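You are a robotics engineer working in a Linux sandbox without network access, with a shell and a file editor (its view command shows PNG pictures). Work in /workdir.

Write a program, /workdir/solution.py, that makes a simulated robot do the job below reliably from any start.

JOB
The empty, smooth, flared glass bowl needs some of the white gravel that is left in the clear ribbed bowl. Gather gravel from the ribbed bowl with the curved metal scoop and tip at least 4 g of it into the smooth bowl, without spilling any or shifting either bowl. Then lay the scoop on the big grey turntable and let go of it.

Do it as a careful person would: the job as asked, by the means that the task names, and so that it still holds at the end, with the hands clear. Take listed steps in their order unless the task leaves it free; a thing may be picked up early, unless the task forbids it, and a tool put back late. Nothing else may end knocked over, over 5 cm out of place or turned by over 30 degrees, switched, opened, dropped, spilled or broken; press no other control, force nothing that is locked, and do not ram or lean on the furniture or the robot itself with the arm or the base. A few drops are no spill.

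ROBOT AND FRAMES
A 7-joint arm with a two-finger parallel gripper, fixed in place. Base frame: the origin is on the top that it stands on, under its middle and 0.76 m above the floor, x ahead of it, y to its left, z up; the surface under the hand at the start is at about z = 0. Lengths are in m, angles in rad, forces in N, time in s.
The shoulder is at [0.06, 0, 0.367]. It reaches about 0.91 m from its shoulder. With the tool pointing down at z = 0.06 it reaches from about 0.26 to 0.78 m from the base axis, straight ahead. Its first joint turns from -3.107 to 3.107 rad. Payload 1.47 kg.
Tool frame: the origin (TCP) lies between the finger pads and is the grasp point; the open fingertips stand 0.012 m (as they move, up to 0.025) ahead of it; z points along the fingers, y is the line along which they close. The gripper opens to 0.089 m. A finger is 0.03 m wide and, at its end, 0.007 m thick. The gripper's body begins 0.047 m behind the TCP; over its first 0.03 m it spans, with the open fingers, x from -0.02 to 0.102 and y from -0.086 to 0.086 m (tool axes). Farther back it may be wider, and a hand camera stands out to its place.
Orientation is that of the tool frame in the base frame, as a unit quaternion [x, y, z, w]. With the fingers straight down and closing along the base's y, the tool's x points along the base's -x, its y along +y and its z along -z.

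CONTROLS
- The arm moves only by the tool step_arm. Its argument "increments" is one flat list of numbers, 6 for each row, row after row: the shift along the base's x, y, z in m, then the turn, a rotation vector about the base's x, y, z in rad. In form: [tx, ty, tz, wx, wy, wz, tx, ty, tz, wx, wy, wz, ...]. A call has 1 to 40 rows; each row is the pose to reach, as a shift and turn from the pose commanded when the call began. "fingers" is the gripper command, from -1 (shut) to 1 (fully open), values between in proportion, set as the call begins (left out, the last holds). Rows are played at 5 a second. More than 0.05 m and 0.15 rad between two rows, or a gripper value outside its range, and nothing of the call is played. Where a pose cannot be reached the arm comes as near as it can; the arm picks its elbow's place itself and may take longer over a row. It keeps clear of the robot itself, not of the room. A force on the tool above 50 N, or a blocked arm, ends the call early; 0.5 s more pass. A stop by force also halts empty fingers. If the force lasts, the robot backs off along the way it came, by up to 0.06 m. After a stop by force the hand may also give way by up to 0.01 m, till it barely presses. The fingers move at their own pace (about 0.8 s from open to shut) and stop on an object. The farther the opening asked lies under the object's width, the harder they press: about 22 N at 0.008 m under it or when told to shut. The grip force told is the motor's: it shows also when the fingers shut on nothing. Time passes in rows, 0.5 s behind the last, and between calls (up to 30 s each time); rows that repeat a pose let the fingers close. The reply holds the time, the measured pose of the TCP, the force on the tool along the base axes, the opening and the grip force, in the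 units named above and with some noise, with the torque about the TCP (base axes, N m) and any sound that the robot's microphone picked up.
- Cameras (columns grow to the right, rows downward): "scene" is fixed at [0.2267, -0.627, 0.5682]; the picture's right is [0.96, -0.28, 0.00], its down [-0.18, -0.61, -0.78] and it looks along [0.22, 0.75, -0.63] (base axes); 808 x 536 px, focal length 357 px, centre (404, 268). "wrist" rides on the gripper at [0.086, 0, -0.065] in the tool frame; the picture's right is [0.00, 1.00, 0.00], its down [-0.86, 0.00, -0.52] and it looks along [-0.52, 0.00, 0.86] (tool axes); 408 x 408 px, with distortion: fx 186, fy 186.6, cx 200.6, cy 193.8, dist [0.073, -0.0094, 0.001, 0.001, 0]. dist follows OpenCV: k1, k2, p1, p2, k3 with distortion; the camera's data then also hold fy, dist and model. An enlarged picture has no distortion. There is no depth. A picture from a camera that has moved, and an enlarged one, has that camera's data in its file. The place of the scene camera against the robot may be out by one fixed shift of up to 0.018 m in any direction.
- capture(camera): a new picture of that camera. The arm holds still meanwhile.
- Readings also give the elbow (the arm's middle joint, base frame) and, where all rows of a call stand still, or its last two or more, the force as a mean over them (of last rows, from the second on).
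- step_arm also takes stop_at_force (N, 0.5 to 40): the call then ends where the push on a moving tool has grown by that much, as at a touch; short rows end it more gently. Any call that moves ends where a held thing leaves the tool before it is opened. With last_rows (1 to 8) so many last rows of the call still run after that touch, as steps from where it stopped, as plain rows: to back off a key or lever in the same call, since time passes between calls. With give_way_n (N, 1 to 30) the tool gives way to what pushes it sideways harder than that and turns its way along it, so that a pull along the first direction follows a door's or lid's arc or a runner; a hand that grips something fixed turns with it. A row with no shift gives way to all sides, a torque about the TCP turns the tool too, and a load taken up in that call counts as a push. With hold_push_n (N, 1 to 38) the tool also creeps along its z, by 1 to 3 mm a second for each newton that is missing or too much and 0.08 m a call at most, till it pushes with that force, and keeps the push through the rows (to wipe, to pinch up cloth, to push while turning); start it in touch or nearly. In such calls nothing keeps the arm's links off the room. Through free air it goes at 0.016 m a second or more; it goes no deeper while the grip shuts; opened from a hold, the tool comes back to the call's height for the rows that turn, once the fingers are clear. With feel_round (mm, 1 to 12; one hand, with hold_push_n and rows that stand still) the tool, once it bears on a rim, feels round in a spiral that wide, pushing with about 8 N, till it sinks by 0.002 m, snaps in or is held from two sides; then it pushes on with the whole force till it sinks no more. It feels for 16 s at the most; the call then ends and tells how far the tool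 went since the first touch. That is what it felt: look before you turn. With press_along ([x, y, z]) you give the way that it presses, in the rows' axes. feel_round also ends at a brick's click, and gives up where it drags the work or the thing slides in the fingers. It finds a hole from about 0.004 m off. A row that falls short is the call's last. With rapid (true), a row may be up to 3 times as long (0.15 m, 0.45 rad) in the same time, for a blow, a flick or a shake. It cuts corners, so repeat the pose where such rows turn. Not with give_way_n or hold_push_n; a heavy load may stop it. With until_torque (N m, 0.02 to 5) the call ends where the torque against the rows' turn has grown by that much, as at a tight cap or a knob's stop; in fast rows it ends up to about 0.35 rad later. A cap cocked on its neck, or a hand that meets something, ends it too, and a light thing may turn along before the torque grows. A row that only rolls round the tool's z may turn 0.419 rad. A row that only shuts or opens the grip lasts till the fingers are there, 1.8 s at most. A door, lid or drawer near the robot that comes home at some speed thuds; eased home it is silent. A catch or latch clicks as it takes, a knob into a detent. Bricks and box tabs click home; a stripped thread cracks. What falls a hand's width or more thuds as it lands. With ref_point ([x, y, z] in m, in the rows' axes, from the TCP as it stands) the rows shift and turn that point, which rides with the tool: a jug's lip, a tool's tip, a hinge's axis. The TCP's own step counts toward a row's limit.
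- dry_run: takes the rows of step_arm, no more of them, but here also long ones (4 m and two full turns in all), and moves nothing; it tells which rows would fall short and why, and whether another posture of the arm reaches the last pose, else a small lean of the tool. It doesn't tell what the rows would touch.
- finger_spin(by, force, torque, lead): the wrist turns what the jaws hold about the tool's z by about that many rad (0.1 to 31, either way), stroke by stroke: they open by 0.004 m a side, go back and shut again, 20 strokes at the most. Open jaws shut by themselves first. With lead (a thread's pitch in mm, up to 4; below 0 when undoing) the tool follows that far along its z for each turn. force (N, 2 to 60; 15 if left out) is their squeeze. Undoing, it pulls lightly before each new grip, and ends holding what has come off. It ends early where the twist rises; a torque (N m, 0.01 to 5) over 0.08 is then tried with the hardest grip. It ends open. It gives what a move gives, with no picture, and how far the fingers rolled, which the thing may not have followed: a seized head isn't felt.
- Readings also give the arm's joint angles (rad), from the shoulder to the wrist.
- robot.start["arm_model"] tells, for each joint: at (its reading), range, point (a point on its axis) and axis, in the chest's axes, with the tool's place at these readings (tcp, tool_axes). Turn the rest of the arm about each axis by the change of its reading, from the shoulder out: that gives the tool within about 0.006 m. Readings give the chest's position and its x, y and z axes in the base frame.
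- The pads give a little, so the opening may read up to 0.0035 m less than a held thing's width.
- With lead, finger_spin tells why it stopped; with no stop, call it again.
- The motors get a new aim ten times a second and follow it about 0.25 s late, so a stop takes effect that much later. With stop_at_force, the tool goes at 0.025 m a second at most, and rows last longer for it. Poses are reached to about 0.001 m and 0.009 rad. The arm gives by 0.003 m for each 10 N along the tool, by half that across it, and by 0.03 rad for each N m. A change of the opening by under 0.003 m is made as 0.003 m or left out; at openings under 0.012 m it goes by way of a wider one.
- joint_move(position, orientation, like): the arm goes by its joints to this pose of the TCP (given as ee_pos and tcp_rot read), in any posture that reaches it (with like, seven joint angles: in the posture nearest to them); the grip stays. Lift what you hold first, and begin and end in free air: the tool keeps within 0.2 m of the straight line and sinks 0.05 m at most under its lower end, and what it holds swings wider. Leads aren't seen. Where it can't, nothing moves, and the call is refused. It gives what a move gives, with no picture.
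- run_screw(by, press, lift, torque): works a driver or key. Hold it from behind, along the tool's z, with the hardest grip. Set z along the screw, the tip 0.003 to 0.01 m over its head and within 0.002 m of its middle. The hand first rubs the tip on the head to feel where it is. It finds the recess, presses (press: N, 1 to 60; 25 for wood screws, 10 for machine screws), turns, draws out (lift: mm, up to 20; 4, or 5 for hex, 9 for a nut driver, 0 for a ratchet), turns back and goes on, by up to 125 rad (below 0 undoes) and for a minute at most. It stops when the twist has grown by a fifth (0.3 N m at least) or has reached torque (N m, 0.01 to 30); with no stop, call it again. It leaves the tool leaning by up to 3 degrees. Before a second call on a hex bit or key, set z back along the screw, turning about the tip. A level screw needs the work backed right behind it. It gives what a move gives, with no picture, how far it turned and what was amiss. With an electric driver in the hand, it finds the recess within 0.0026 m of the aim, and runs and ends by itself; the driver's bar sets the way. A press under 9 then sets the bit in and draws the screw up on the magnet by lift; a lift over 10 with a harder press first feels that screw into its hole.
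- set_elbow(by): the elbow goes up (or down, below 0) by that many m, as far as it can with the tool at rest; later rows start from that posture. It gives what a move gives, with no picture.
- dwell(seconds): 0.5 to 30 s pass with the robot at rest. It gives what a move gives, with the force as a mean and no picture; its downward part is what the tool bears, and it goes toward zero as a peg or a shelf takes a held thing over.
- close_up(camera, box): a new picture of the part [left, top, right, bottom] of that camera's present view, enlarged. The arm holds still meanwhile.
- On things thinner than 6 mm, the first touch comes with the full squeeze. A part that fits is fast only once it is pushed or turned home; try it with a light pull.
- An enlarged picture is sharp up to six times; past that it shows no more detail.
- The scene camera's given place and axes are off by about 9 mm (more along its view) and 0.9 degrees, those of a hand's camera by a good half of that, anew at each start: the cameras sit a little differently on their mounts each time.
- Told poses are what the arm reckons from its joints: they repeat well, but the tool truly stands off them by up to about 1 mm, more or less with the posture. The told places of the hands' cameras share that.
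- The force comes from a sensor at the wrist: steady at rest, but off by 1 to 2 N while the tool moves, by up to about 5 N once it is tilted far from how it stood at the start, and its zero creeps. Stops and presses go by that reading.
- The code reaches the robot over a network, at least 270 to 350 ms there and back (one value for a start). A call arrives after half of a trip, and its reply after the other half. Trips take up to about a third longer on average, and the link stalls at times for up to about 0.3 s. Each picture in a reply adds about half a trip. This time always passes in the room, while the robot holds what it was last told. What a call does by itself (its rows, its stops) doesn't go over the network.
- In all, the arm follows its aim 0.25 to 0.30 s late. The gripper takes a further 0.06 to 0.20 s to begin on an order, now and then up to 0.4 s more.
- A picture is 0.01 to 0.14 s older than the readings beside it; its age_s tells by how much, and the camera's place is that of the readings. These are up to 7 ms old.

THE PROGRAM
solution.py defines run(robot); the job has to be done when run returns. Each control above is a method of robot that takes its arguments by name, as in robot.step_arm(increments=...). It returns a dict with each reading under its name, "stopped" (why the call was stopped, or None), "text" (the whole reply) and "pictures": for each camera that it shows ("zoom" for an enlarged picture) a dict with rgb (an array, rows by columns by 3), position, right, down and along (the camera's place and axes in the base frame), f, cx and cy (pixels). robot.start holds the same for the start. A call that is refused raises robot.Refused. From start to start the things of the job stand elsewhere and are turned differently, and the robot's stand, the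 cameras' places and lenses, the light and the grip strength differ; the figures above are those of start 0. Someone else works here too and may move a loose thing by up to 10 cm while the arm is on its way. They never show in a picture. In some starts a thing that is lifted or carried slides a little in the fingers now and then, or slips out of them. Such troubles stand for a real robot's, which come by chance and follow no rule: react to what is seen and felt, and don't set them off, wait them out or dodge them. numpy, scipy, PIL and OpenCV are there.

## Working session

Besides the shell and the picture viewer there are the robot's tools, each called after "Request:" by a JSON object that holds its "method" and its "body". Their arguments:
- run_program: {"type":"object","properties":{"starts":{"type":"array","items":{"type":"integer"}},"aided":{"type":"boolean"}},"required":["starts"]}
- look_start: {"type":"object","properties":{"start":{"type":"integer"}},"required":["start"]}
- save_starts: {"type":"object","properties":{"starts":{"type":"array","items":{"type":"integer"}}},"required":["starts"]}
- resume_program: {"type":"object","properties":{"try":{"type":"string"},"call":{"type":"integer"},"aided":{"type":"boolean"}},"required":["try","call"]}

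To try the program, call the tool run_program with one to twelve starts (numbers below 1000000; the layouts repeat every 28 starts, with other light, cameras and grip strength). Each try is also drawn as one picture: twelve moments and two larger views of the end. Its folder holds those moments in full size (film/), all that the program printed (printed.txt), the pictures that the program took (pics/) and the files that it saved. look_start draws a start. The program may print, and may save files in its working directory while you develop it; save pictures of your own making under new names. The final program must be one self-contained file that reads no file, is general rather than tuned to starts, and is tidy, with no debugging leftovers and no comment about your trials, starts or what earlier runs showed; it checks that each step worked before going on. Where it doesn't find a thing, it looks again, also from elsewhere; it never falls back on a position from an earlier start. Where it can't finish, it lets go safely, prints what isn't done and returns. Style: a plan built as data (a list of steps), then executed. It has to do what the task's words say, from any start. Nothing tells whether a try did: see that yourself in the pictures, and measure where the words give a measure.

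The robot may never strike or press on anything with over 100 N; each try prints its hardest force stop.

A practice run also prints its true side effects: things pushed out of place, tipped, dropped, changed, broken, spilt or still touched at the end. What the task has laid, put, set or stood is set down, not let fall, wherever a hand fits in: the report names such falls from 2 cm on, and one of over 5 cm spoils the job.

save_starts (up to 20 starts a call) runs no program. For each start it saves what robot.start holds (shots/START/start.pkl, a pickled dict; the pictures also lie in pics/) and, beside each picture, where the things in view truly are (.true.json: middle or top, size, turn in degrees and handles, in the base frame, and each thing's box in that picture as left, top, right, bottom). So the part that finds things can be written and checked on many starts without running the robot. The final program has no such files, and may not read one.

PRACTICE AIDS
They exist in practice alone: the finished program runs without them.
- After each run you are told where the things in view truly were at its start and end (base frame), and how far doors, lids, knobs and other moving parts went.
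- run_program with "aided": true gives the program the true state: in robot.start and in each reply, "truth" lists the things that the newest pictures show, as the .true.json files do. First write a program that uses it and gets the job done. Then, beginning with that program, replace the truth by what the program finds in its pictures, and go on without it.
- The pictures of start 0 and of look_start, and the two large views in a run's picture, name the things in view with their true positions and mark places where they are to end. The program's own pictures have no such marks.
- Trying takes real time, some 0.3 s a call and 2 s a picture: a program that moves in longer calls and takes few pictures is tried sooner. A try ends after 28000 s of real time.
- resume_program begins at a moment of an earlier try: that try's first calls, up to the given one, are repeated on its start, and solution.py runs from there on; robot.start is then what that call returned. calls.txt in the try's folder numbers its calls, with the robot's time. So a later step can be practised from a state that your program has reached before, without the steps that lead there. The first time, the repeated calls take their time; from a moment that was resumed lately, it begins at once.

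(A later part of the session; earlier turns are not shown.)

```bash
cd /workdir/dev; cat p3_plan.py
```

```text
# ---------------------------------------------------------------- the arm and the room

# Balls (x, y, z, radius) in the tool frame that cover the hand, its camera, the last link and the fingers' knuckles.
HAND_BALLS = np.array([
    [0, 0.03, -0.07, 0.026], [0, -0.03, -0.07, 0.026], [0, 0, -0.115, 0.045],
    [-0.043, 0, -0.118, 0.03], [0.092, 0, -0.075, 0.025],
    [0, 0, -0.165, 0.05], [0, 0, -0.24, 0.058], [0, 0.062, -0.05, 0.018], [0, -0.062, -0.05, 0.018]])
CAMERA_BALL = 4
FINGER_BALLS = np.array([[0, 0.035, 0, 0.025], [0, -0.035, 0, 0.025]])
WRIST_RADIUS = 0.058
LINK_RADIUS = 0.065


def gap_to_segment(points, a, b):
    ab = (b - a)[:, None]
    t = np.clip(((points - a[:, None]) * ab).sum(-1) / (ab * ab).sum(-1), 0, 1)
    return np.linalg.norm(points - a[:, None] - t[..., None] * ab, axis=-1)


def gap_to_prism(side, above):
    """Distance to an upright solid, from how far a point is beside it and above it."""
    return np.hypot(np.maximum(side, 0), np.maximum(above, 0)) + np.minimum(np.maximum(side, above), 0)


class Room:
    """What the arm has to keep off: its stand, the table, the round things and the clutter behind them."""

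    def __init__(self, places, scene_camera):
        self.places = {thing: place for thing, place in places.items() if thing is not SCOOP}
        self.scene_camera = scene_camera
        self.row = None
        if RIBBED in places and TURNTABLE in places:
            along = places[TURNTABLE] - places[RIBBED]
            along = along / np.linalg.norm(along)
            back = np.array([-along[1], along[0]])
            self.row = (places[TURNTABLE], along, back * np.sign(back @ places[TURNTABLE]))

    def stand_gap(self, points):
        x, y, z = np.moveaxis(points, -1, 0)
        plate = gap_to_prism(gap_to_prism(np.abs(x) - 0.14, np.abs(y - 0.045) - 0.17), z - 0.1)
        return np.minimum(plate, np.hypot(x + 0.1, y - 0.17) - 0.035)

    def gap_on_table(self, points):
        """How far points on the table are from the things, the stand and the bounds of the free strip."""
        xy = points[..., :2]
        origin, along, back = self.row
        behind = (xy - origin) @ back
        gaps = [np.linalg.norm(xy - place, axis=-1) - thing.radius for thing, place in self.places.items()]
        return np.min(gaps + [self.stand_gap(points), 0.42 + behind, -behind, 0.16 - (xy - origin) @ along], axis=0)

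    def gap(self, points):
        xy, z = points[..., :2], points[..., 2]
        gaps = [z, self.stand_gap(points), np.linalg.norm(points - self.scene_camera, axis=-1) - 0.06]
        for thing, place in self.places.items():
            gaps.append(gap_to_prism(np.linalg.norm(xy - place, axis=-1) - thing.radius, z - thing.height))
        if self.row is None:
            far = np.linalg.norm(xy, axis=-1)
            gaps += [z - 0.25, gap_to_prism(0.55 - far, z - 0.42), 0.69 - far]
        else:
            origin, along, back = self.row
            past, behind = (xy - origin) @ along, (xy - origin) @ back
            gaps += [gap_to_prism(0.12 - behind, z - 0.13), gap_to_prism(0.16 - behind, z - 0.24),
                     gap_to_prism(0.13 - past, z - 0.05), 0.42 - behind,
                     gap_to_prism(gap_to_prism(0.1 - behind, 0.2 - past), z - 0.45)]
        return np.min(gaps, axis=0)


class Kinematics:
    """The arm's model, for many postures at once. It follows a path with the least joint motion."""

    def __init__(self, start):
        model = start["arm_model"]
        chest = pose(np.array(start["chest axes"]).T, start["chest position"])
        self.zero = np.array(model["at"])
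        self.low, self.high = np.array(model["range"]).T
        self.points = carry_points(chest, np.array(model["point"]))
        self.axes = np.array(model["axis"]) @ chest[:3, :3].T
        self.axes /= np.linalg.norm(self.axes, axis=1, keepdims=True)
        self.cross = np.swapaxes(np.cross(self.axes[:, None], np.eye(3)), 1, 2)
        self.tool = chest @ pose(Rotation.from_matrix(np.array(model["tool_axes"]).T).as_matrix(), model["tcp"])

    def forward(self, joints):
        angle = (joints - self.zero)[..., None, None]
        spins = np.eye(3) + np.sin(angle) * self.cross + (1 - np.cos(angle)) * (self.cross @ self.cross)
        rotation, shift = np.tile(np.eye(3), (len(joints), 1, 1)), np.zeros((len(joints), 3))
        points, axes = [], []
        for i in range(7):
            points.append(rotation @ self.points[i] + shift)
            axes.append(rotation @ self.axes[i])
            rotation = rotation @ spins[:, i]
            shift = points[-1] - rotation @ self.points[i]
        return pose(rotation, shift) @ self.tool, np.stack(points, 1), np.stack(axes, 1)

    @staticmethod
    def miss(tool, aim):
        spin = aim[..., :3, :3] @ np.swapaxes(tool[:, :3, :3], 1, 2)
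        axis = np.stack([spin[:, 2, 1] - spin[:, 1, 2], spin[:, 0, 2] - spin[:, 2, 0], spin[:, 1, 0] - spin[:, 0, 1]], 1)
        size = np.linalg.norm(axis, axis=1, keepdims=True) + 1e-9
        angle = np.arctan2(size, np.trace(spin, axis1=1, axis2=2)[:, None] - 1)
        return np.concatenate([aim[..., :3, 3] - tool[:, :3, 3], 0.3 * angle * axis / size], 1)

    def approach(self, joints, aim, rounds):
        for _ in range(rounds):
            tool, points, axes = self.forward(joints)
            jacobian = np.concatenate([np.cross(axes, tool[:, None, :3, 3] - points), 0.3 * axes], 2)
            square = np.swapaxes(jacobian, 1, 2) @ jacobian + 1e-4 * np.eye(6)
            step = (jacobian @ np.linalg.solve(square, self.miss(tool, aim)[..., None]))[..., 0]
            step /= np.maximum(1, np.abs(step).max(1, keepdims=True) / 0.5)
            joints = np.clip(joints + step, self.low, self.high)
        return joints

    def ease(self, joints, aim, room):
        """How much room to spare each posture has at the aim: 0 is none, 1 is plenty."""
        tool, points, axes = self.forward(joints)
        shoulder, elbow, wrist = points[:, 1], points[:, 3], points[:, 5]
        ends = np.concatenate([carry_points(tool, HAND_BALLS[:, :3]),
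                               np.stack([wrist + 0.03 * axes[:, 5], wrist - 0.03 * axes[:, 5]], 1)], 1)
        radii = np.r_[HAND_BALLS[:, 3], WRIST_RADIUS, WRIST_RADIUS]
        links = np.stack([elbow + t * (wrist - elbow) for t in (0, 0.25, 0.5, 0.75)], 1)
        foot = shoulder - [0, 0, 0.27]
        own = np.minimum(gap_to_segment(ends, foot, shoulder), gap_to_segment(ends, shoulder, elbow))
        forearm = gap_to_segment(ends[:, [CAMERA_BALL]], elbow, wrist)[:, 0]
        return np.min([
            (room.gap(ends) - radii).min(1) / 0.02,
            (room.gap(links).min(1) - LINK_RADIUS) / 0.05,
            ((own - radii).min(1) - 0.085) / 0.04,
            (gap_to_segment(links[:, 2:], foot, shoulder).min(1) - 0.085 - LINK_RADIUS) / 0.04,
            (forearm - 0.085) / 0.03,
            (np.minimum(joints - self.low, self.high - joints).min(1) - 0.08) / 0.3,
            (joints[:, 3] - 0.6) / 0.35,
            (elbow[:, 2] - 0.33) / 0.08,
            (0.003 - np.linalg.norm(self.miss(tool, aim), axis=1)) / 0.002], axis=0)

    def free_ease(self, joints, room, load):
        """The ease in free air, where the balls that stand for the fingers or their load count too."""
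        tool, points, _ = self.forward(joints)
        balls = carry_points(tool, load[:, :3])
        shoulder, elbow, wrist = points[:, 1], points[:, 3], points[:, 5]
        own = np.min([gap_to_segment(balls, a, b) for a, b in
                      ((shoulder - [0, 0, 0.27], shoulder), (shoulder, elbow), (elbow, wrist))], axis=0)
        return np.min([self.ease(joints, tool, room), ((room.gap(balls) - load[:, 3]).min(1) - 0.02) / 0.03,
                       ((own - load[:, 3]).min(1) - 0.09) / 0.04], axis=0)

    def line_ease(self, first, last, room, load):
        """The least ease on straight lines in joint space; a tight end doesn't count against its line."""
        first, last = np.broadcast_arrays(first, last)
        share = np.linspace(0, 1, int(np.abs(last - first).max() / 0.12) + 3)[:, None, None]
        ease = self.free_ease((first + share * (last - first)).reshape(-1, 7), room, load).reshape(len(share), -1)
        return (ease + np.maximum(0, 0.4 - np.minimum(ease[0], ease[-1]))).min(0)

    def way(self, first, last, room, load):
        """Postures that lead from the first to the last one, straight or by way of a high one."""
        if self.line_ease(first[None], last[None], room, load)[0] > 0.2:
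            return [last]
        random = np.random.default_rng(1)
        vias = first + random.uniform(0.2, 0.8, (1500, 1)) * (last - first)
        vias += random.normal(size=(1500, 7)) * random.uniform(0.1, 0.9, (1500, 1))
        vias = vias[self.free_ease(vias, room, load) > 0.7]
        vias = vias[np.argsort(np.linalg.norm(vias - first, axis=1) + np.linalg.norm(vias - last, axis=1))]
        for some in (vias[:40], vias[40:160]):
            if len(some):
                clear = np.minimum(self.line_ease(first, some, room, load), self.line_ease(some, last, room, load))
                if clear.max() > 0.2:
                    return [some[np.argmax(clear > 0.2)], last]
        return None

    def follow(self, joints, aims, room):
        """The last postures, the least ease on the way, and how far the joints went."""
        ease, travel = np.full(len(joints), np.inf), np.zeros(len(joints))
        for aim in aims:
            moved = self.approach(joints, aim, 2)
            step = np.abs(moved - joints).max(1)
            joints, travel = moved, travel + step
            ease = np.min([ease, self.ease(joints, aim, room), (0.6 - step) / 0.25], axis=0)
        return joints, ease, travel

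    def postures(self, aims, room, tries=40):
        """Distinct clear postures at each of the aims, with the index of their aim and their ease."""
        which = np.repeat(np.arange(len(aims)), tries)
        spread = np.random.default_rng(0).uniform(-1, 1, (len(which), 7))
        joints = np.array([0, 0.3, 0, 1.9, 0, 0.5, 0]) + spread * [0.9, 0.6, 1.2, 0.8, 2.8, 1.6, 2.8]
        joints[:, 0] += np.arctan2(aims[which, 1, 3], aims[which, 0, 3])
        joints = self.approach(np.clip(joints, self.low, self.high), aims[which], 25)
        ease = self.ease(joints, aims[which], room)
        keep = distinct(np.flatnonzero(ease > 0), ease, np.c_[which, np.round(joints / 0.7)])
        return joints[keep], which[keep], ease[keep]


def distinct(indices, worth, kinds):
    """The best index of each kind, best first."""
    indices = indices[np.argsort(-worth[indices], kind="stable")]
    return indices[np.sort(np.unique(kinds[indices], axis=0, return_index=True)[1])]


@dataclass
class Route:
    """A way through some legs: the first and last posture, and the choice and keys of each leg."""
    first: np.ndarray
    last: np.ndarray
    key: np.ndarray
    ease: float
    cost: float = 0.0
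    choices: tuple = ()
    legs: tuple = ()

    @property
    def worth(self):
        return min(self.ease, 1.0) - self.cost


def extend_routes(kinematics, room, grip, routes, leg, width=60):
    """Go on from each route by each option of a leg, and keep the best of those that are clear.

    leg(key) lists its options as (choice, cost, keys), all with the same number of keys.
    """
    options = [(route, *option) for route in routes for option in leg(route.key)]
    if not options:
        return []
    keys = np.array([np.vstack([route.key, line]) for route, _, _, line in options])
    joints = np.array([route.last for route, *_ in options])
    ease, travel = np.array([route.ease for route, *_ in options]), np.zeros(len(options))
    alive = np.arange(len(options))
    for i in range(keys.shape[1] - 1):
        aims = key_steps(keys[alive, i:i + 2], grip, 0.05, 0.16)
        joints[alive], spare, moved = kinematics.follow(joints[alive], aims, room)
        ease[alive] = np.minimum(ease[alive], spare)
        travel[alive] += moved
        alive = alive[ease[alive] > 0]
        if not len(alive):
            return []
    longer = [Route(route.first, joints[i], keys[i, -1], ease[i], route.cost + cost + 0.015 * travel[i],
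                    route.choices + (choice,), route.legs + (keys[i],))
              for i in alive for route, choice, cost, _ in [options[i]]]
    kinds = np.c_[np.round(keys[alive, -1, 3:] / 0.1), np.round(joints[alive] / 0.7)]
    best = distinct(np.arange(len(longer)), np.array([route.worth for route in longer]), kinds)
    return [longer[i] for i in best[:width]]
```

```bash
cd /workdir/dev; cat p4_legs.py
```

```text
def routes_from(kinematics, room, grip, keys, near, tries=30):
    """Routes that begin at the keys in any clear posture; those far from the posture near cost more."""
    keys = np.array(keys)
    joints, which, ease = kinematics.postures(key_pose(keys) @ grip, room, tries)
    return [Route(q, q, keys[i], e, 0.03 * np.linalg.norm(q - near)) for q, i, e in zip(joints, which, ease)]


# ---------------------------------------------------------------- the scoop's paths

OPEN = 0.089


@dataclass(frozen=True)
class Hold:
    """A way to take the scoop: the tool's pose in the lip's frame, the opening before, and the gaps that it shuts to."""
    grip: np.ndarray
    opening: float = OPEN
    gaps: tuple = (0.05, 0.08)


def turning_hold(x, lean, roll, side=0, **options):
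    """A hold at x along the scoop; with a roll of 180 the camera is on the handle's side."""
    axis = np.array([x, 0, HANDLE_HEIGHT]) - SCOOP_LIP
    axes = turn(0, rad(side)) @ leaning_tool(rad(lean)) @ turn(2, rad(roll))
    return Hold(pose(axes, axis - (0.009 if side else 0.007 if lean else 0.003) * axes[:, 2]), **options)


# The round handle pivots between flat pads and slips past their edges. So the working hold takes the scoop
# across the back of its blade, where it balances, with the handle's end just under the hand.
WORKING_GRIP = grip_at(-0.003, 0.026, rad(47))
WORKING_HOLD = Hold(WORKING_GRIP)
# Holds that only serve to turn the scoop on the table, the best first.
TURNING_HOLDS = (
    [turning_hold(0.01, lean, roll) for lean, roll in ((0, 0), (25, 0), (0, 180), (-25, 180))]
    + [turning_hold(-0.085, lean, roll, opening=0.055, gaps=(0.014, 0.025))
       for lean, roll in ((25, 0), (0, 0), (-20, 180), (0, 180), (45, 0), (-40, 180))]
    + [turning_hold(-0.08, 0, roll, side, opening=0.04, gaps=(0.014, 0.025)) for side in (20, -20) for roll in (0, 180)])
SCOOP_BALLS = np.c_[carry_points(np.linalg.inv(WORKING_GRIP), np.array([[x, 0, 0.018] for x in (-0.025, -0.065, -0.11, -0.2)])),
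                    [0.04, 0.04, 0.055, 0.025]]
SCOOP_CORNERS = np.array([[0, 0, 0], [-0.02, 0.038, 0], [-0.02, -0.038, 0], [-0.075, 0.038, 0], [-0.075, -0.038, 0],
                          [-0.13, 0.038, 0], [-0.13, -0.038, 0], [-0.175, 0, 0], [-0.22, 0, 0]])
HOVER = 0.09
CARRY_HEIGHT = 0.16
CARRY_TILT = rad(-4)
AZIMUTHS = rad(np.arange(-180, 180, 15))

# A stroke is (cost, its bearing to the left of the scoop, the lip's way as (past the bowl's middle, height, tilt)).
STEEP = [(-0.04, 0.075, 68), (-0.04, 0.034, 68), (0.015, 0.029, 60), (0.043, 0.037, 35), (0.056, 0.058, 14)]
SLANT = [(-0.04, 0.075, 55), (-0.037, 0.033, 55), (0.02, 0.028, 50), (0.047, 0.037, 33), (0.058, 0.058, 14)]
SIDEWAYS = [(-0.04, 0.085, 65), (-0.04, 0.046, 65), (0.017, 0.041, 60), (0.037, 0.046, 45), (0.047, 0.069, 22)]
STROKES = [(0, 0, STEEP), (0.1, 0, SLANT), (0.2, 50, SIDEWAYS), (0.2, -50, SIDEWAYS)]
# The way of the edge that the gravel runs over, as (tilt, height).
TIPPING = [(0, 0.16), (45, 0.13), (80, 0.105), (125, 0.09)]


def level_key(middle, azimuth, height):
    """The key of a level scoop whose middle is at the given place."""
    return np.r_[middle + SCOOP_LIP[0] * heading(azimuth), height, azimuth, 0, 0]


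def scoop_place(key):
    return np.r_[key[:2] - SCOOP_LIP[0] * heading(key[3]), key[3]]


def carry_key(lip, azimuth):
    return np.r_[lip, CARRY_HEIGHT, azimuth, CARRY_TILT, 0]


def with_height(key, height):
    return np.r_[key[:2], height, key[3:]]


def go_over(place, turns):
    """The leg that takes the level scoop over a place."""
    return lambda key: [(None, 0.05 * abs(by), [carry_key(place, key[3] + by)]) for by in rad(turns)]


def stroke_through(bowl, deeper):
    """The leg that draws the scoop through the gravel and lifts it out level."""
    def leg(key):
        azimuth, options = key[3], []
        for cost, side, way in STROKES:
            middle = bowl + 0.04 * abs(np.sin(rad(side))) * heading(azimuth)
            keys = [np.r_[middle + past * heading(azimuth + rad(side)), z - deeper, azimuth, rad(tilt) * heading(rad(side))]
                    for past, z, tilt in way]
            out = np.r_[bowl + 0.06 * heading(azimuth), 0.115, azimuth, 0, 0]
            options.append((None, cost, [with_height(keys[0], 0.125), *keys, out, carry_key(out[:2], azimuth)]))
        return options
    return leg


def tip_into(bowl):
    """The leg that tips the scoop over a bowl, ahead or to a side, and then lifts it away."""
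    def leg(key):
        options = []
        for side in rad([0, 35, -35, 60, -60]):
            edge = np.array([-0.008, 0.033 * np.sin(side), 0.028])
            for drift in rad([0, 45, -45]):
                keys = []
                for tilt, height in TIPPING:
                    attitude = np.r_[key[3] + drift * (tilt / TIPPING[-1][0]) ** 2, rad(tilt) * heading(side)]
                    offset = key_pose(np.r_[0, 0, 0, attitude])[:3, :3] @ edge
                    keys.append(np.r_[np.r_[bowl, height] - offset, attitude])
                options.append((None, 0.1 * abs(side) + 0.05 * abs(drift), [*keys, with_height(keys[-1], 0.16)]))
        return options
    return leg


def down_and_up(low, high):
    """The leg that lowers the scoop, or the hand that is to take it, and raises it again."""
    return lambda key: [(None, 0, [with_height(key, low), with_height(key, high)])]


def slide_keys(middle, azimuth, shift, by):
    """The scoop's way just over the table, as it shifts and turns about its middle."""
    return np.array([level_key(middle + np.sqrt(share) * shift, azimuth + share * by, 0.006)
                     for share in np.linspace(0, 1, 9) ** 1.5])


def better_rests(kinematics, room, middle, azimuth):
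    """Near ways over the table, as (cost, keys), that end where the working grip has plenty of room."""
    shifts = [np.zeros(2)] + [far * heading(way) for far in (0.04, 0.08, 0.13, 0.19) for way in AZIMUTHS[::2]]
    moves = [(shift, by) for shift in shifts for by in rad(np.arange(-180, 181, 20))]
    ways = np.array([slide_keys(middle, azimuth, *move) for move in moves])
    points = carry_points(key_pose(ways), SCOOP_CORNERS)
    gaps = room.gap_on_table(points).min(2)
    free = np.flatnonzero((gaps.min(1) > np.minimum(gaps[:, 0] - 0.003, 0.018)) & (gaps[:, -1] > 0.035))
    if not len(free):
        return []
    rests = key_pose([with_height(ways[i, -1], 0) for i in free]) @ WORKING_GRIP
    _, which, ease = kinematics.postures(rests, room, tries=10)
    best = np.zeros(len(free))
    np.maximum.at(best, which, ease)
    costs = [(2 * np.linalg.norm(moves[i][0]) + 0.08 * abs(moves[i][1]) + 1 - min(spare, 1), i)
             for i, spare in zip(free, best) if spare > 0.6]
    return [(cost, ways[i]) for cost, i in sorted(costs)[:60]]


def slide_along(ways):
    """The leg that moves the scoop along one of the ways, sets it down and raises the hand."""
    return lambda key: [(None, cost, [*way, with_height(way[-1], 0), with_height(way[-1], HOVER)]) for cost, way in ways]
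```

```bash
cd /workdir/dev; cat p2_vision.py
```

```text
# ---------------------------------------------------------------- pictures

WRIST_CAMERA = np.array([0.086, 0, -0.065])
WRIST_MOUNT = pose(turn(1, rad(-31.14)) @ turn(2, rad(90)), WRIST_CAMERA)


def edge_field(grey, smooth, faint):
    """Edge directions as doubled angles, so that both sides of a line agree; edges below faint count less."""
    grey = cv2.GaussianBlur(grey, (0, 0), 0.7)
    gx, gy = (cv2.Sobel(grey, cv2.CV_32F, dx, 1 - dx, scale=1 / 8) for dx in (1, 0))
    tensor = cv2.GaussianBlur(np.dstack([gx * gx - gy * gy, 2 * gx * gy, gx * gx + gy * gy]), (0, 0), smooth)
    return tensor[..., :2] / (tensor[..., 2:] + faint ** 2)


def doubled_normals(tangents):
    x, y = tangents[..., 0], tangents[..., 1]
    return np.stack([y * y - x * x, -2 * x * y], -1) / (x * x + y * y + 1e-18)[..., None]


def sample(image, pixels):
    pixels = pixels.astype(np.float32) - 0.5
    return cv2.remap(image, pixels[..., 0], pixels[..., 1], cv2.INTER_LINEAR)


def pieces(corners, step):
    """A line through the corners, cut into short pieces: an array of their two ends."""
    corners = np.asarray(corners, float)
    along = np.r_[0, np.cumsum(np.linalg.norm(np.diff(corners, axis=0), axis=1))]
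    cuts = np.linspace(0, along[-1], max(1, round(along[-1] / step)) + 1)
    points = np.stack([np.interp(cuts, along, corners[:, i]) for i in range(3)], 1)
    return np.stack([points[:-1], points[1:]], 1)


def box(xs, ys, zs):
    return np.array([[x, y, z] for x in xs for y in ys for z in zs])


def mirrored(outline):
    return np.concatenate([outline, outline[:, ::-1] * [1, -1, 1]])


def climb(score, first, spread, rounds=7, tries=250):
    """The best numbers near the first ones, by drawing ever closer round the best so far."""
    random = np.random.default_rng(0)
    best, shape = np.array(first, float), np.diag(np.square(spread))
    for _ in range(rounds):
        trials = np.vstack([best, random.multivariate_normal(best, shape, tries, method="eigh")])
        ranked = trials[np.argsort(-score(trials))[:tries // 10]]
        best = ranked[0]
        shape = 0.15 * shape + 0.85 * (ranked - best).T @ (ranked - best) / len(ranked)
    return best


class View:
    """A picture with its camera, whose place is put right by an offset along the camera's own axes."""

    def __init__(self, picture, offset=(0, 0, 0)):
        self.rgb = np.asarray(picture["rgb"])
        self.axes = np.array([picture["right"], picture["down"], picture["along"]])
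        self.position = picture["position"] + np.asarray(offset) @ self.axes
        self.tool = pose(self.axes.T, picture["position"]) @ np.linalg.inv(WRIST_MOUNT)
        self.focal = np.array([picture["f"], picture.get("fy", picture["f"])])
        self.zoom = self.focal[0] / 186
        self.centre = np.array([picture["cx"], picture["cy"]])
        self.lens = picture.get("dist", np.zeros(5))
        self.grey = np.log(self.rgb.mean(2, dtype=np.float32) + 20)
        self.clear = np.ones(self.grey.shape, np.float32)

    def pixels(self, points):
        local = (points - self.position) @ self.axes.T
        x, y = (np.clip(local[..., i] / np.maximum(local[..., 2], 1e-3), -1.6, 1.6) for i in (0, 1))
        k1, k2, p1, p2, k3 = self.lens
        r = x * x + y * y
        grow = 1 + r * (k1 + r * (k2 + r * k3))
        bent = [x * grow + 2 * p1 * x * y + p2 * (r + 2 * x * x), y * grow + p1 * (r + 2 * y * y) + 2 * p2 * x * y]
        return np.stack(bent, -1) * self.focal + self.centre

    def pixel_size(self, point):
        return max((point - self.position) @ self.axes[2], 0.05) / self.focal[0]

    def hide(self, points):
        """Leave out the part of the picture that a solid with these corners covers."""
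        hull = cv2.convexHull(np.round(self.pixels(points)).astype(np.int32))
        cv2.fillConvexPoly(self.clear, hull, 0)
        cv2.polylines(self.clear, [hull], True, 0, int(round(self.focal[0] / 25)))

    def hide_hand(self, gap):
        tip = 0.025 - 0.013 * (gap / OPEN) ** 2
        for side in (-1, 1):
            for ys, zs in (((0, 0.011), (tip - 0.04, tip)), ((-0.004, 0.04), (-0.06, tip - 0.04))):
                self.hide(carry_points(self.tool, box((-0.015, 0.015), side * (gap / 2 + np.array(ys)), zs)))
        self.hide(carry_points(self.tool, box((-0.02, 0.027), (-0.09, 0.09), (-0.08, -0.046))))

    def flat(self, image, middle, height, reach, step):
        """The image as seen straight down on a level plane: columns go with x and rows with y."""
        ticks = np.arange(-int(reach / step), int(reach / step) + 1) * step
        x, y = np.meshgrid(middle[0] + ticks, middle[1] + ticks)
        return sample(image, self.pixels(np.dstack([x, y, np.full_like(x, height)])))

    def agreement(self, field, outlines, least=0.6):
        """How well the edges follow each outline, from 0 to 1; less if under the least share of it is in sight."""
        ends = self.pixels(outlines)
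        middles = ends.mean(-2)
        seen = sample(self.clear, middles)
        match = (sample(field, middles) * doubled_normals(ends[..., 1, :] - ends[..., 0, :])).sum(-1)
        return (match * seen).sum(-1) / np.maximum(seen.sum(-1), least * seen.shape[-1])

    def share_seen(self, outline):
        return sample(self.clear, self.pixels(outline.mean(-2)[None])).mean()

    def search(self, outline, azimuths, middle, reach, least, count):
        """The best few places (x, y, azimuth) within reach for a nearly level outline."""
        height, size = outline[..., 2].mean(), np.linalg.norm(outline[..., :2], axis=-1).max()
        step = max(self.pixel_size(np.r_[middle, height]), 0.001)
        clear = self.flat(self.clear, middle, height, reach + size, step)
        field = edge_field(self.flat(self.grey, middle, height, reach + size, step), 0.003 / step, 0.006)
        clear = cv2.erode(clear, np.ones((7, 7)))
        thin = max(1, int(0.0035 / step))
        first = len(clear) // 2 % thin
        layers = np.dstack([field * clear[..., None], clear])[first::thin, first::thin]
        step, half, best, way = step * thin, int(size / (step * thin)) + 2, -1.0, 0.0
        for azimuth in azimuths:
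            turned = (outline @ turn(2, azimuth).T)[..., :2]
            column, row = np.round(turned.mean(1) / step).astype(int).T + half
            stamp = np.zeros((2 * half + 1, 2 * half + 1, 3), np.float32)
            np.add.at(stamp, (row, column), np.c_[doubled_normals(turned[:, 1] - turned[:, 0]), np.ones(len(row))])
            a, b, seen = (cv2.filter2D(layers[..., i], -1, stamp[..., i], borderType=cv2.BORDER_CONSTANT) for i in range(3))
            score = (a + b) / np.maximum(seen, least * len(outline))
            best, way = np.maximum(best, score), np.where(score > best, azimuth, way)
        row, column = np.nonzero(best == cv2.dilate(best, np.ones((7, 7))))
        shifts = (np.c_[column, row] - len(best) // 2) * step
        order = [i for i in np.argsort(-best[row, column]) if np.linalg.norm(shifts[i]) <= reach]
        return [np.r_[middle + shifts[i], way[row[i], column[i]]] for i in order[:count]]

    def settle(self, outlines_of, first, spread, least):
        """The numbers near the first ones whose outline lies best on the edges, and its agreement."""
        best = first
        for smooth, faint, share in ((2.5 * np.sqrt(self.zoom), 0.012, 1.0), (0.9, 0.03, 0.35)):
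            field = edge_field(self.grey, smooth, faint)
            best = climb(lambda trials: self.agreement(field, outlines_of(trials), least), best, share * np.array(spread))
        return best, self.agreement(edge_field(self.grey, 1.3, 0.005), outlines_of(best[None]), least)[0]


def camera_offset(picture):
    """How far the hand's camera sits from its told place, from the outlines of the open fingers."""
    corners = np.array([[0.015, 0.007, 0], [0.015, 0.007, 0.012], [0.015, 0, 0.012], [-0.015, 0, 0.012], [-0.015, 0, -0.022]])
    finger = pieces(corners + [0, 0.0457, 0], 0.002)
    view = View(picture)
    outline = carry_points(view.tool, mirrored(finger))
    shade = np.clip(view.grey, np.log(55), np.log(150))

    def contrast(offsets, width):
        ends = view.pixels(outline - (offsets @ view.axes)[:, None, None])
        along = ends[..., 1, :] - ends[..., 0, :]
        out = along[..., ::-1] * [-1, 1] / np.linalg.norm(along, axis=-1, keepdims=True) * width
        soft = cv2.GaussianBlur(shade, (0, 0), 0.7 * width)
        return (sample(soft, ends.mean(-2) + out) - sample(soft, ends.mean(-2) - out)).mean(-1)

    offset = climb(partial(contrast, width=4), np.zeros(3), [0.005, 0.005, 0.007])
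    return climb(partial(contrast, width=1.3), offset, [0.0015, 0.0015, 0.002])


# ---------------------------------------------------------------- finding things

# Edges of the scoop about its handle's axis: the rim of the blade, and the sides of the handle.
# The crosswise edges are cut finer, so that they weigh as much as the lengthwise ones and mere stripes don't agree.
BLADE_EDGES = mirrored(np.concatenate([
    pieces([[-0.0202, 0, 0.008], [-0.0202, 0.0353, 0.008]], 0.003),
    pieces([[-0.0202, 0.0353, 0.008], [0.03, 0.037, 0.0103], [0.06, 0.0373, 0.0066], [0.08, 0.0363, -0.0007]], 0.007),
    pieces([[0.08, 0.0363, -0.0007], [0.094, 0.031, -0.0074], [0.1075, 0.012, -0.014], [0.1107, 0, -0.018]], 0.004)]))
HANDLE_EDGES = mirrored(np.concatenate([
    pieces([[-0.027, 0.007, 0], [-0.05, 0.007, 0], [-0.08, 0.0098, 0], [-0.1, 0.0095, 0]], 0.007),
    pieces([[-0.1, 0.0095, 0], [-0.1065, 0.007, 0], [-0.1095, 0, 0]], 0.004)]))
BLADE_FLOOR = np.array([[-0.0202, 0.03, -0.012], [-0.0202, 0, -0.025], [-0.0202, -0.03, -0.012]])
LIP_FROM_AXIS = pose(np.eye(3), SCOOP_LIP - [0, 0, HANDLE_HEIGHT])
BLADE_BOX = [70, 90, 330, 350]


def rolled(angle):
    return pose(turn(0, angle), np.zeros(3))


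def edges_of(thing, floor, trials):
    """The edges of a thing that rests at (x, y, azimuth, roll) on a top of this height."""
    if thing is SCOOP:
        axis = pose(turn(2, trials[:, 2]), np.c_[trials[:, :2], np.full(len(trials), floor + HANDLE_HEIGHT)])[:, None]
        return np.concatenate([carry_points(axis @ rolled(trials[:, None, 3]), BLADE_EDGES),
                               carry_points(axis, HANDLE_EDGES)], 1)
    ring = np.c_[thing.radius * heading(np.linspace(0, 2 * np.pi, 73)), np.full(73, thing.height)]
    return np.stack([ring[:-1], ring[1:]], 1) + np.c_[trials[:, :2], np.zeros(len(trials))][:, None, None]


def outline_at(thing, place, floor=0.0):
    return edges_of(thing, floor, np.pad(place, (0, 4 - len(place)))[None])[0]


def colourless(view, place, floor):
    """Whether the picture shows grey, white or bare metal round a place, as it does on all things of the job."""
    rgb = view.flat(view.rgb, place, floor + 0.03, 0.025, 0.002).astype(float)
    return np.median(np.ptp(rgb, axis=2) / (rgb.max(2) + 20)) < 0.2


def locate(view, thing, middle, reach, least, floor=0.0):
    """Likely places of a thing, each with its agreement, the best first. The scoop's place includes its azimuth."""
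    if thing is SCOOP:
        azimuths, spread, numbers = rad(np.arange(0, 360, 6)), [0.007, 0.007, 0.06, 0.12], 3
    else:
        azimuths, spread, numbers = [0.0], [0.003, 0.003], 2
    rough = view.search(outline_at(thing, np.zeros(2), floor), azimuths, middle, reach, least, count=5)
    found = [view.settle(partial(edges_of, thing, floor), np.r_[first, 0][:len(spread)], spread, least) for first in rough]
    apart = []
    for place, agreement in sorted(found, key=lambda one: -one[1]):
        if colourless(view, place, floor) and all(np.linalg.norm(place[:2] - other[:2]) > 0.03 for other, _ in apart):
            apart.append((place[:numbers], agreement))
    return apart


def graininess(view, place):
    """How grainy the middle of a round thing looks; not a number if it is out of sight."""
    grey, clear = (view.flat(image, place, 0.03, 0.06, 0.002) for image in (view.grey, view.clear))
    clear = cv2.erode(clear, np.ones((9, 9))) > 0.99
    grain = np.abs(cv2.GaussianBlur(grey, (0, 0), 0.6) - cv2.GaussianBlur(grey, (0, 0), 2.5))
    return np.median(grain[clear]) if clear.mean() > 0.25 else np.nan


def grain_fits(view, thing, place):
    return not thing.grain or thing.grain[0] <= graininess(view, place) < thing.grain[1]


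def axis_in_tool(trials):
    """The handle's axis in the tool frame, for a scoop that has slid by (ahead, left, droop, yaw, roll) in the grip."""
    slide = pose(turn(2, trials[:, 3]) @ turn(1, trials[:, 2]), np.c_[trials[:, :2], np.zeros(len(trials))])
    return np.linalg.inv(LIP_FROM_AXIS @ WORKING_GRIP) @ slide @ rolled(trials[:, 4])


def find_slide(view):
    """How the scoop has slid in the working grip, and the agreement."""
    def edges(trials):
        return carry_points((view.tool @ axis_in_tool(trials))[:, None], BLADE_EDGES)
    found = [view.settle(edges, [0, 0, 0, 0, roll], [0.003, 0.0015, 0.03, 0.015, 0.12], 0.6)
             for roll in (-0.65, -0.4, -0.18, 0.18, 0.4, 0.65)]
    return max(found, key=lambda one: one[1])


def find_pebbles(view, middle, reach):
    """Where round outlines of a pebble's size show, on the plane through the middle that faces the camera."""
    step, ring = 0.0004, np.arange(-16, 17)
    sight = (middle - view.position) / np.linalg.norm(middle - view.position)
    across = np.cross(view.axes[1], sight) / np.linalg.norm(np.cross(view.axes[1], sight))
    ticks = np.arange(-reach, reach, step)
    points = middle + ticks[None, :, None] * across + ticks[:, None, None] * np.cross(sight, across)
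    pixels = view.pixels(points)
    field = edge_field(sample(view.grey, pixels), 1.0, 0.008) * cv2.erode(sample(view.clear, pixels), np.ones((7, 7)))[..., None]
    x, y = np.meshgrid(ring, ring)
    weight = np.exp(-0.5 * (np.hypot(x, y) - PEBBLE_RADIUS / step) ** 2)
    stamp = doubled_normals(np.dstack([-y, x])) * (weight / weight.sum())[..., None]
    score = sum(cv2.filter2D(field[..., i], -1, stamp[..., i]) for i in (0, 1))
    peaks = score == cv2.dilate(score, cv2.getStructuringElement(cv2.MORPH_ELLIPSE, (29, 29)))
    return points[peaks & (score > 0.45)]


class Eyes:
    """What the hand's camera tells from where it is."""

    def __init__(self, arm):
        self.arm = arm
        pictures = arm.robot.start["pictures"]
        self.scene_camera = np.array(pictures["scene"]["position"])
        self.size = np.array(np.shape(pictures["wrist"]["rgb"])[1::-1])
        self.offset = camera_offset(pictures["wrist"])
        self.slide = np.zeros(5)

    def view(self, part=None):
        """A new picture, or an enlarged part of it."""
        if part is None:
            return View(self.arm.robot.capture(camera="wrist")["pictures"]["wrist"], self.offset)
        return View(self.arm.robot.close_up(camera="wrist", box=part)["pictures"]["zoom"], self.offset)

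    def axis(self, view):
        return view.tool @ axis_in_tool(self.slide[None])[0]

    def table_view(self, part=None):
        """The same, with the hand and a held scoop left out."""
        view = self.view(part)
        view.hide_hand(self.arm.reading["finger_gap"])
        if self.arm.holding:
            for points in (np.vstack([BLADE_EDGES[:, 0], BLADE_FLOOR]), HANDLE_EDGES[:, 0]):
                view.hide(carry_points(self.axis(view), points))
        return view

    def close_view(self, view, middle, reach):
        """An enlarged picture of what a view shows round a point."""
        pixels = view.pixels(middle + np.c_[reach * heading(AZIMUTHS), np.zeros(len(AZIMUTHS))])
        half = int(np.clip(np.ptp(pixels, axis=0).max() / 2, 34, self.size.min() / 2))
        centre = np.clip((pixels.min(0) + pixels.max(0)) / 2, half, self.size - half).astype(int)
        return self.table_view(np.r_[centre - half, centre + half].tolist())

    def identify(self, view, thing, floor_at):
        """A thing's likeliest place anywhere in a view, and its agreement with an enlarged picture of that place."""
        least = 0.5 if self.arm.holding else 0.75
        best = (None, 0.0)
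        for guess, agreement in locate(view, thing, view.position[:2], 0.6, least)[:3]:
            if best[1] < thing.sure and agreement > 0.75 * thing.sure and grain_fits(view, thing, guess):
                floor = floor_at(guess) if thing is SCOOP else 0.0
                close = self.close_view(view, np.r_[guess[:2], floor + thing.height], thing.radius + 0.035)
                found = [one for one in locate(close, thing, guess[:2], 0.04, least, floor) if grain_fits(close, thing, one[0])]
                best = max([best, *found], key=lambda one: one[1])
        return best

    def follow(self, view, thing, before, least, floor):
        """The place of a thing near where it was, of which a part may be hidden; None if it isn't seen."""
        found = [(agreement + 0.1 * (np.linalg.norm(place[:2] - before[:2]) < 0.02), place)
                 for place, agreement in locate(view, thing, before[:2], 0.13, least, floor)
                 if agreement > thing.near]
        return max(found, key=lambda one: one[0], default=(0, None))[1]

    def study_blade(self):
        """Measure how the scoop sits in the grip; the number of pebbles that show in it, or None if it isn't seen."""
        view = self.view(BLADE_BOX)
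        slide, agreement = find_slide(view)
        if agreement < 0.45:
            return None
        self.slide = slide
        rim = cv2.convexHull(view.pixels(carry_points(self.axis(view), BLADE_EDGES[:, 0])).astype(np.float32))
        pebbles = find_pebbles(view, carry_points(self.axis(view), np.array([[0.085, 0, -0.015]]))[0], 0.06)
        return sum(cv2.pointPolygonTest(rim, pixel.tolist(), True) > 2 for pixel in view.pixels(pebbles))

    def count_pebbles(self, view, bowl):
        """How many pebbles show on the floor of the smooth bowl."""
        middle = np.r_[bowl, 0.012]
        pebbles = find_pebbles(self.close_view(view, middle, 0.065), middle, 0.06)
        return int((np.linalg.norm(pebbles - middle, axis=1) < 0.047).sum())
```

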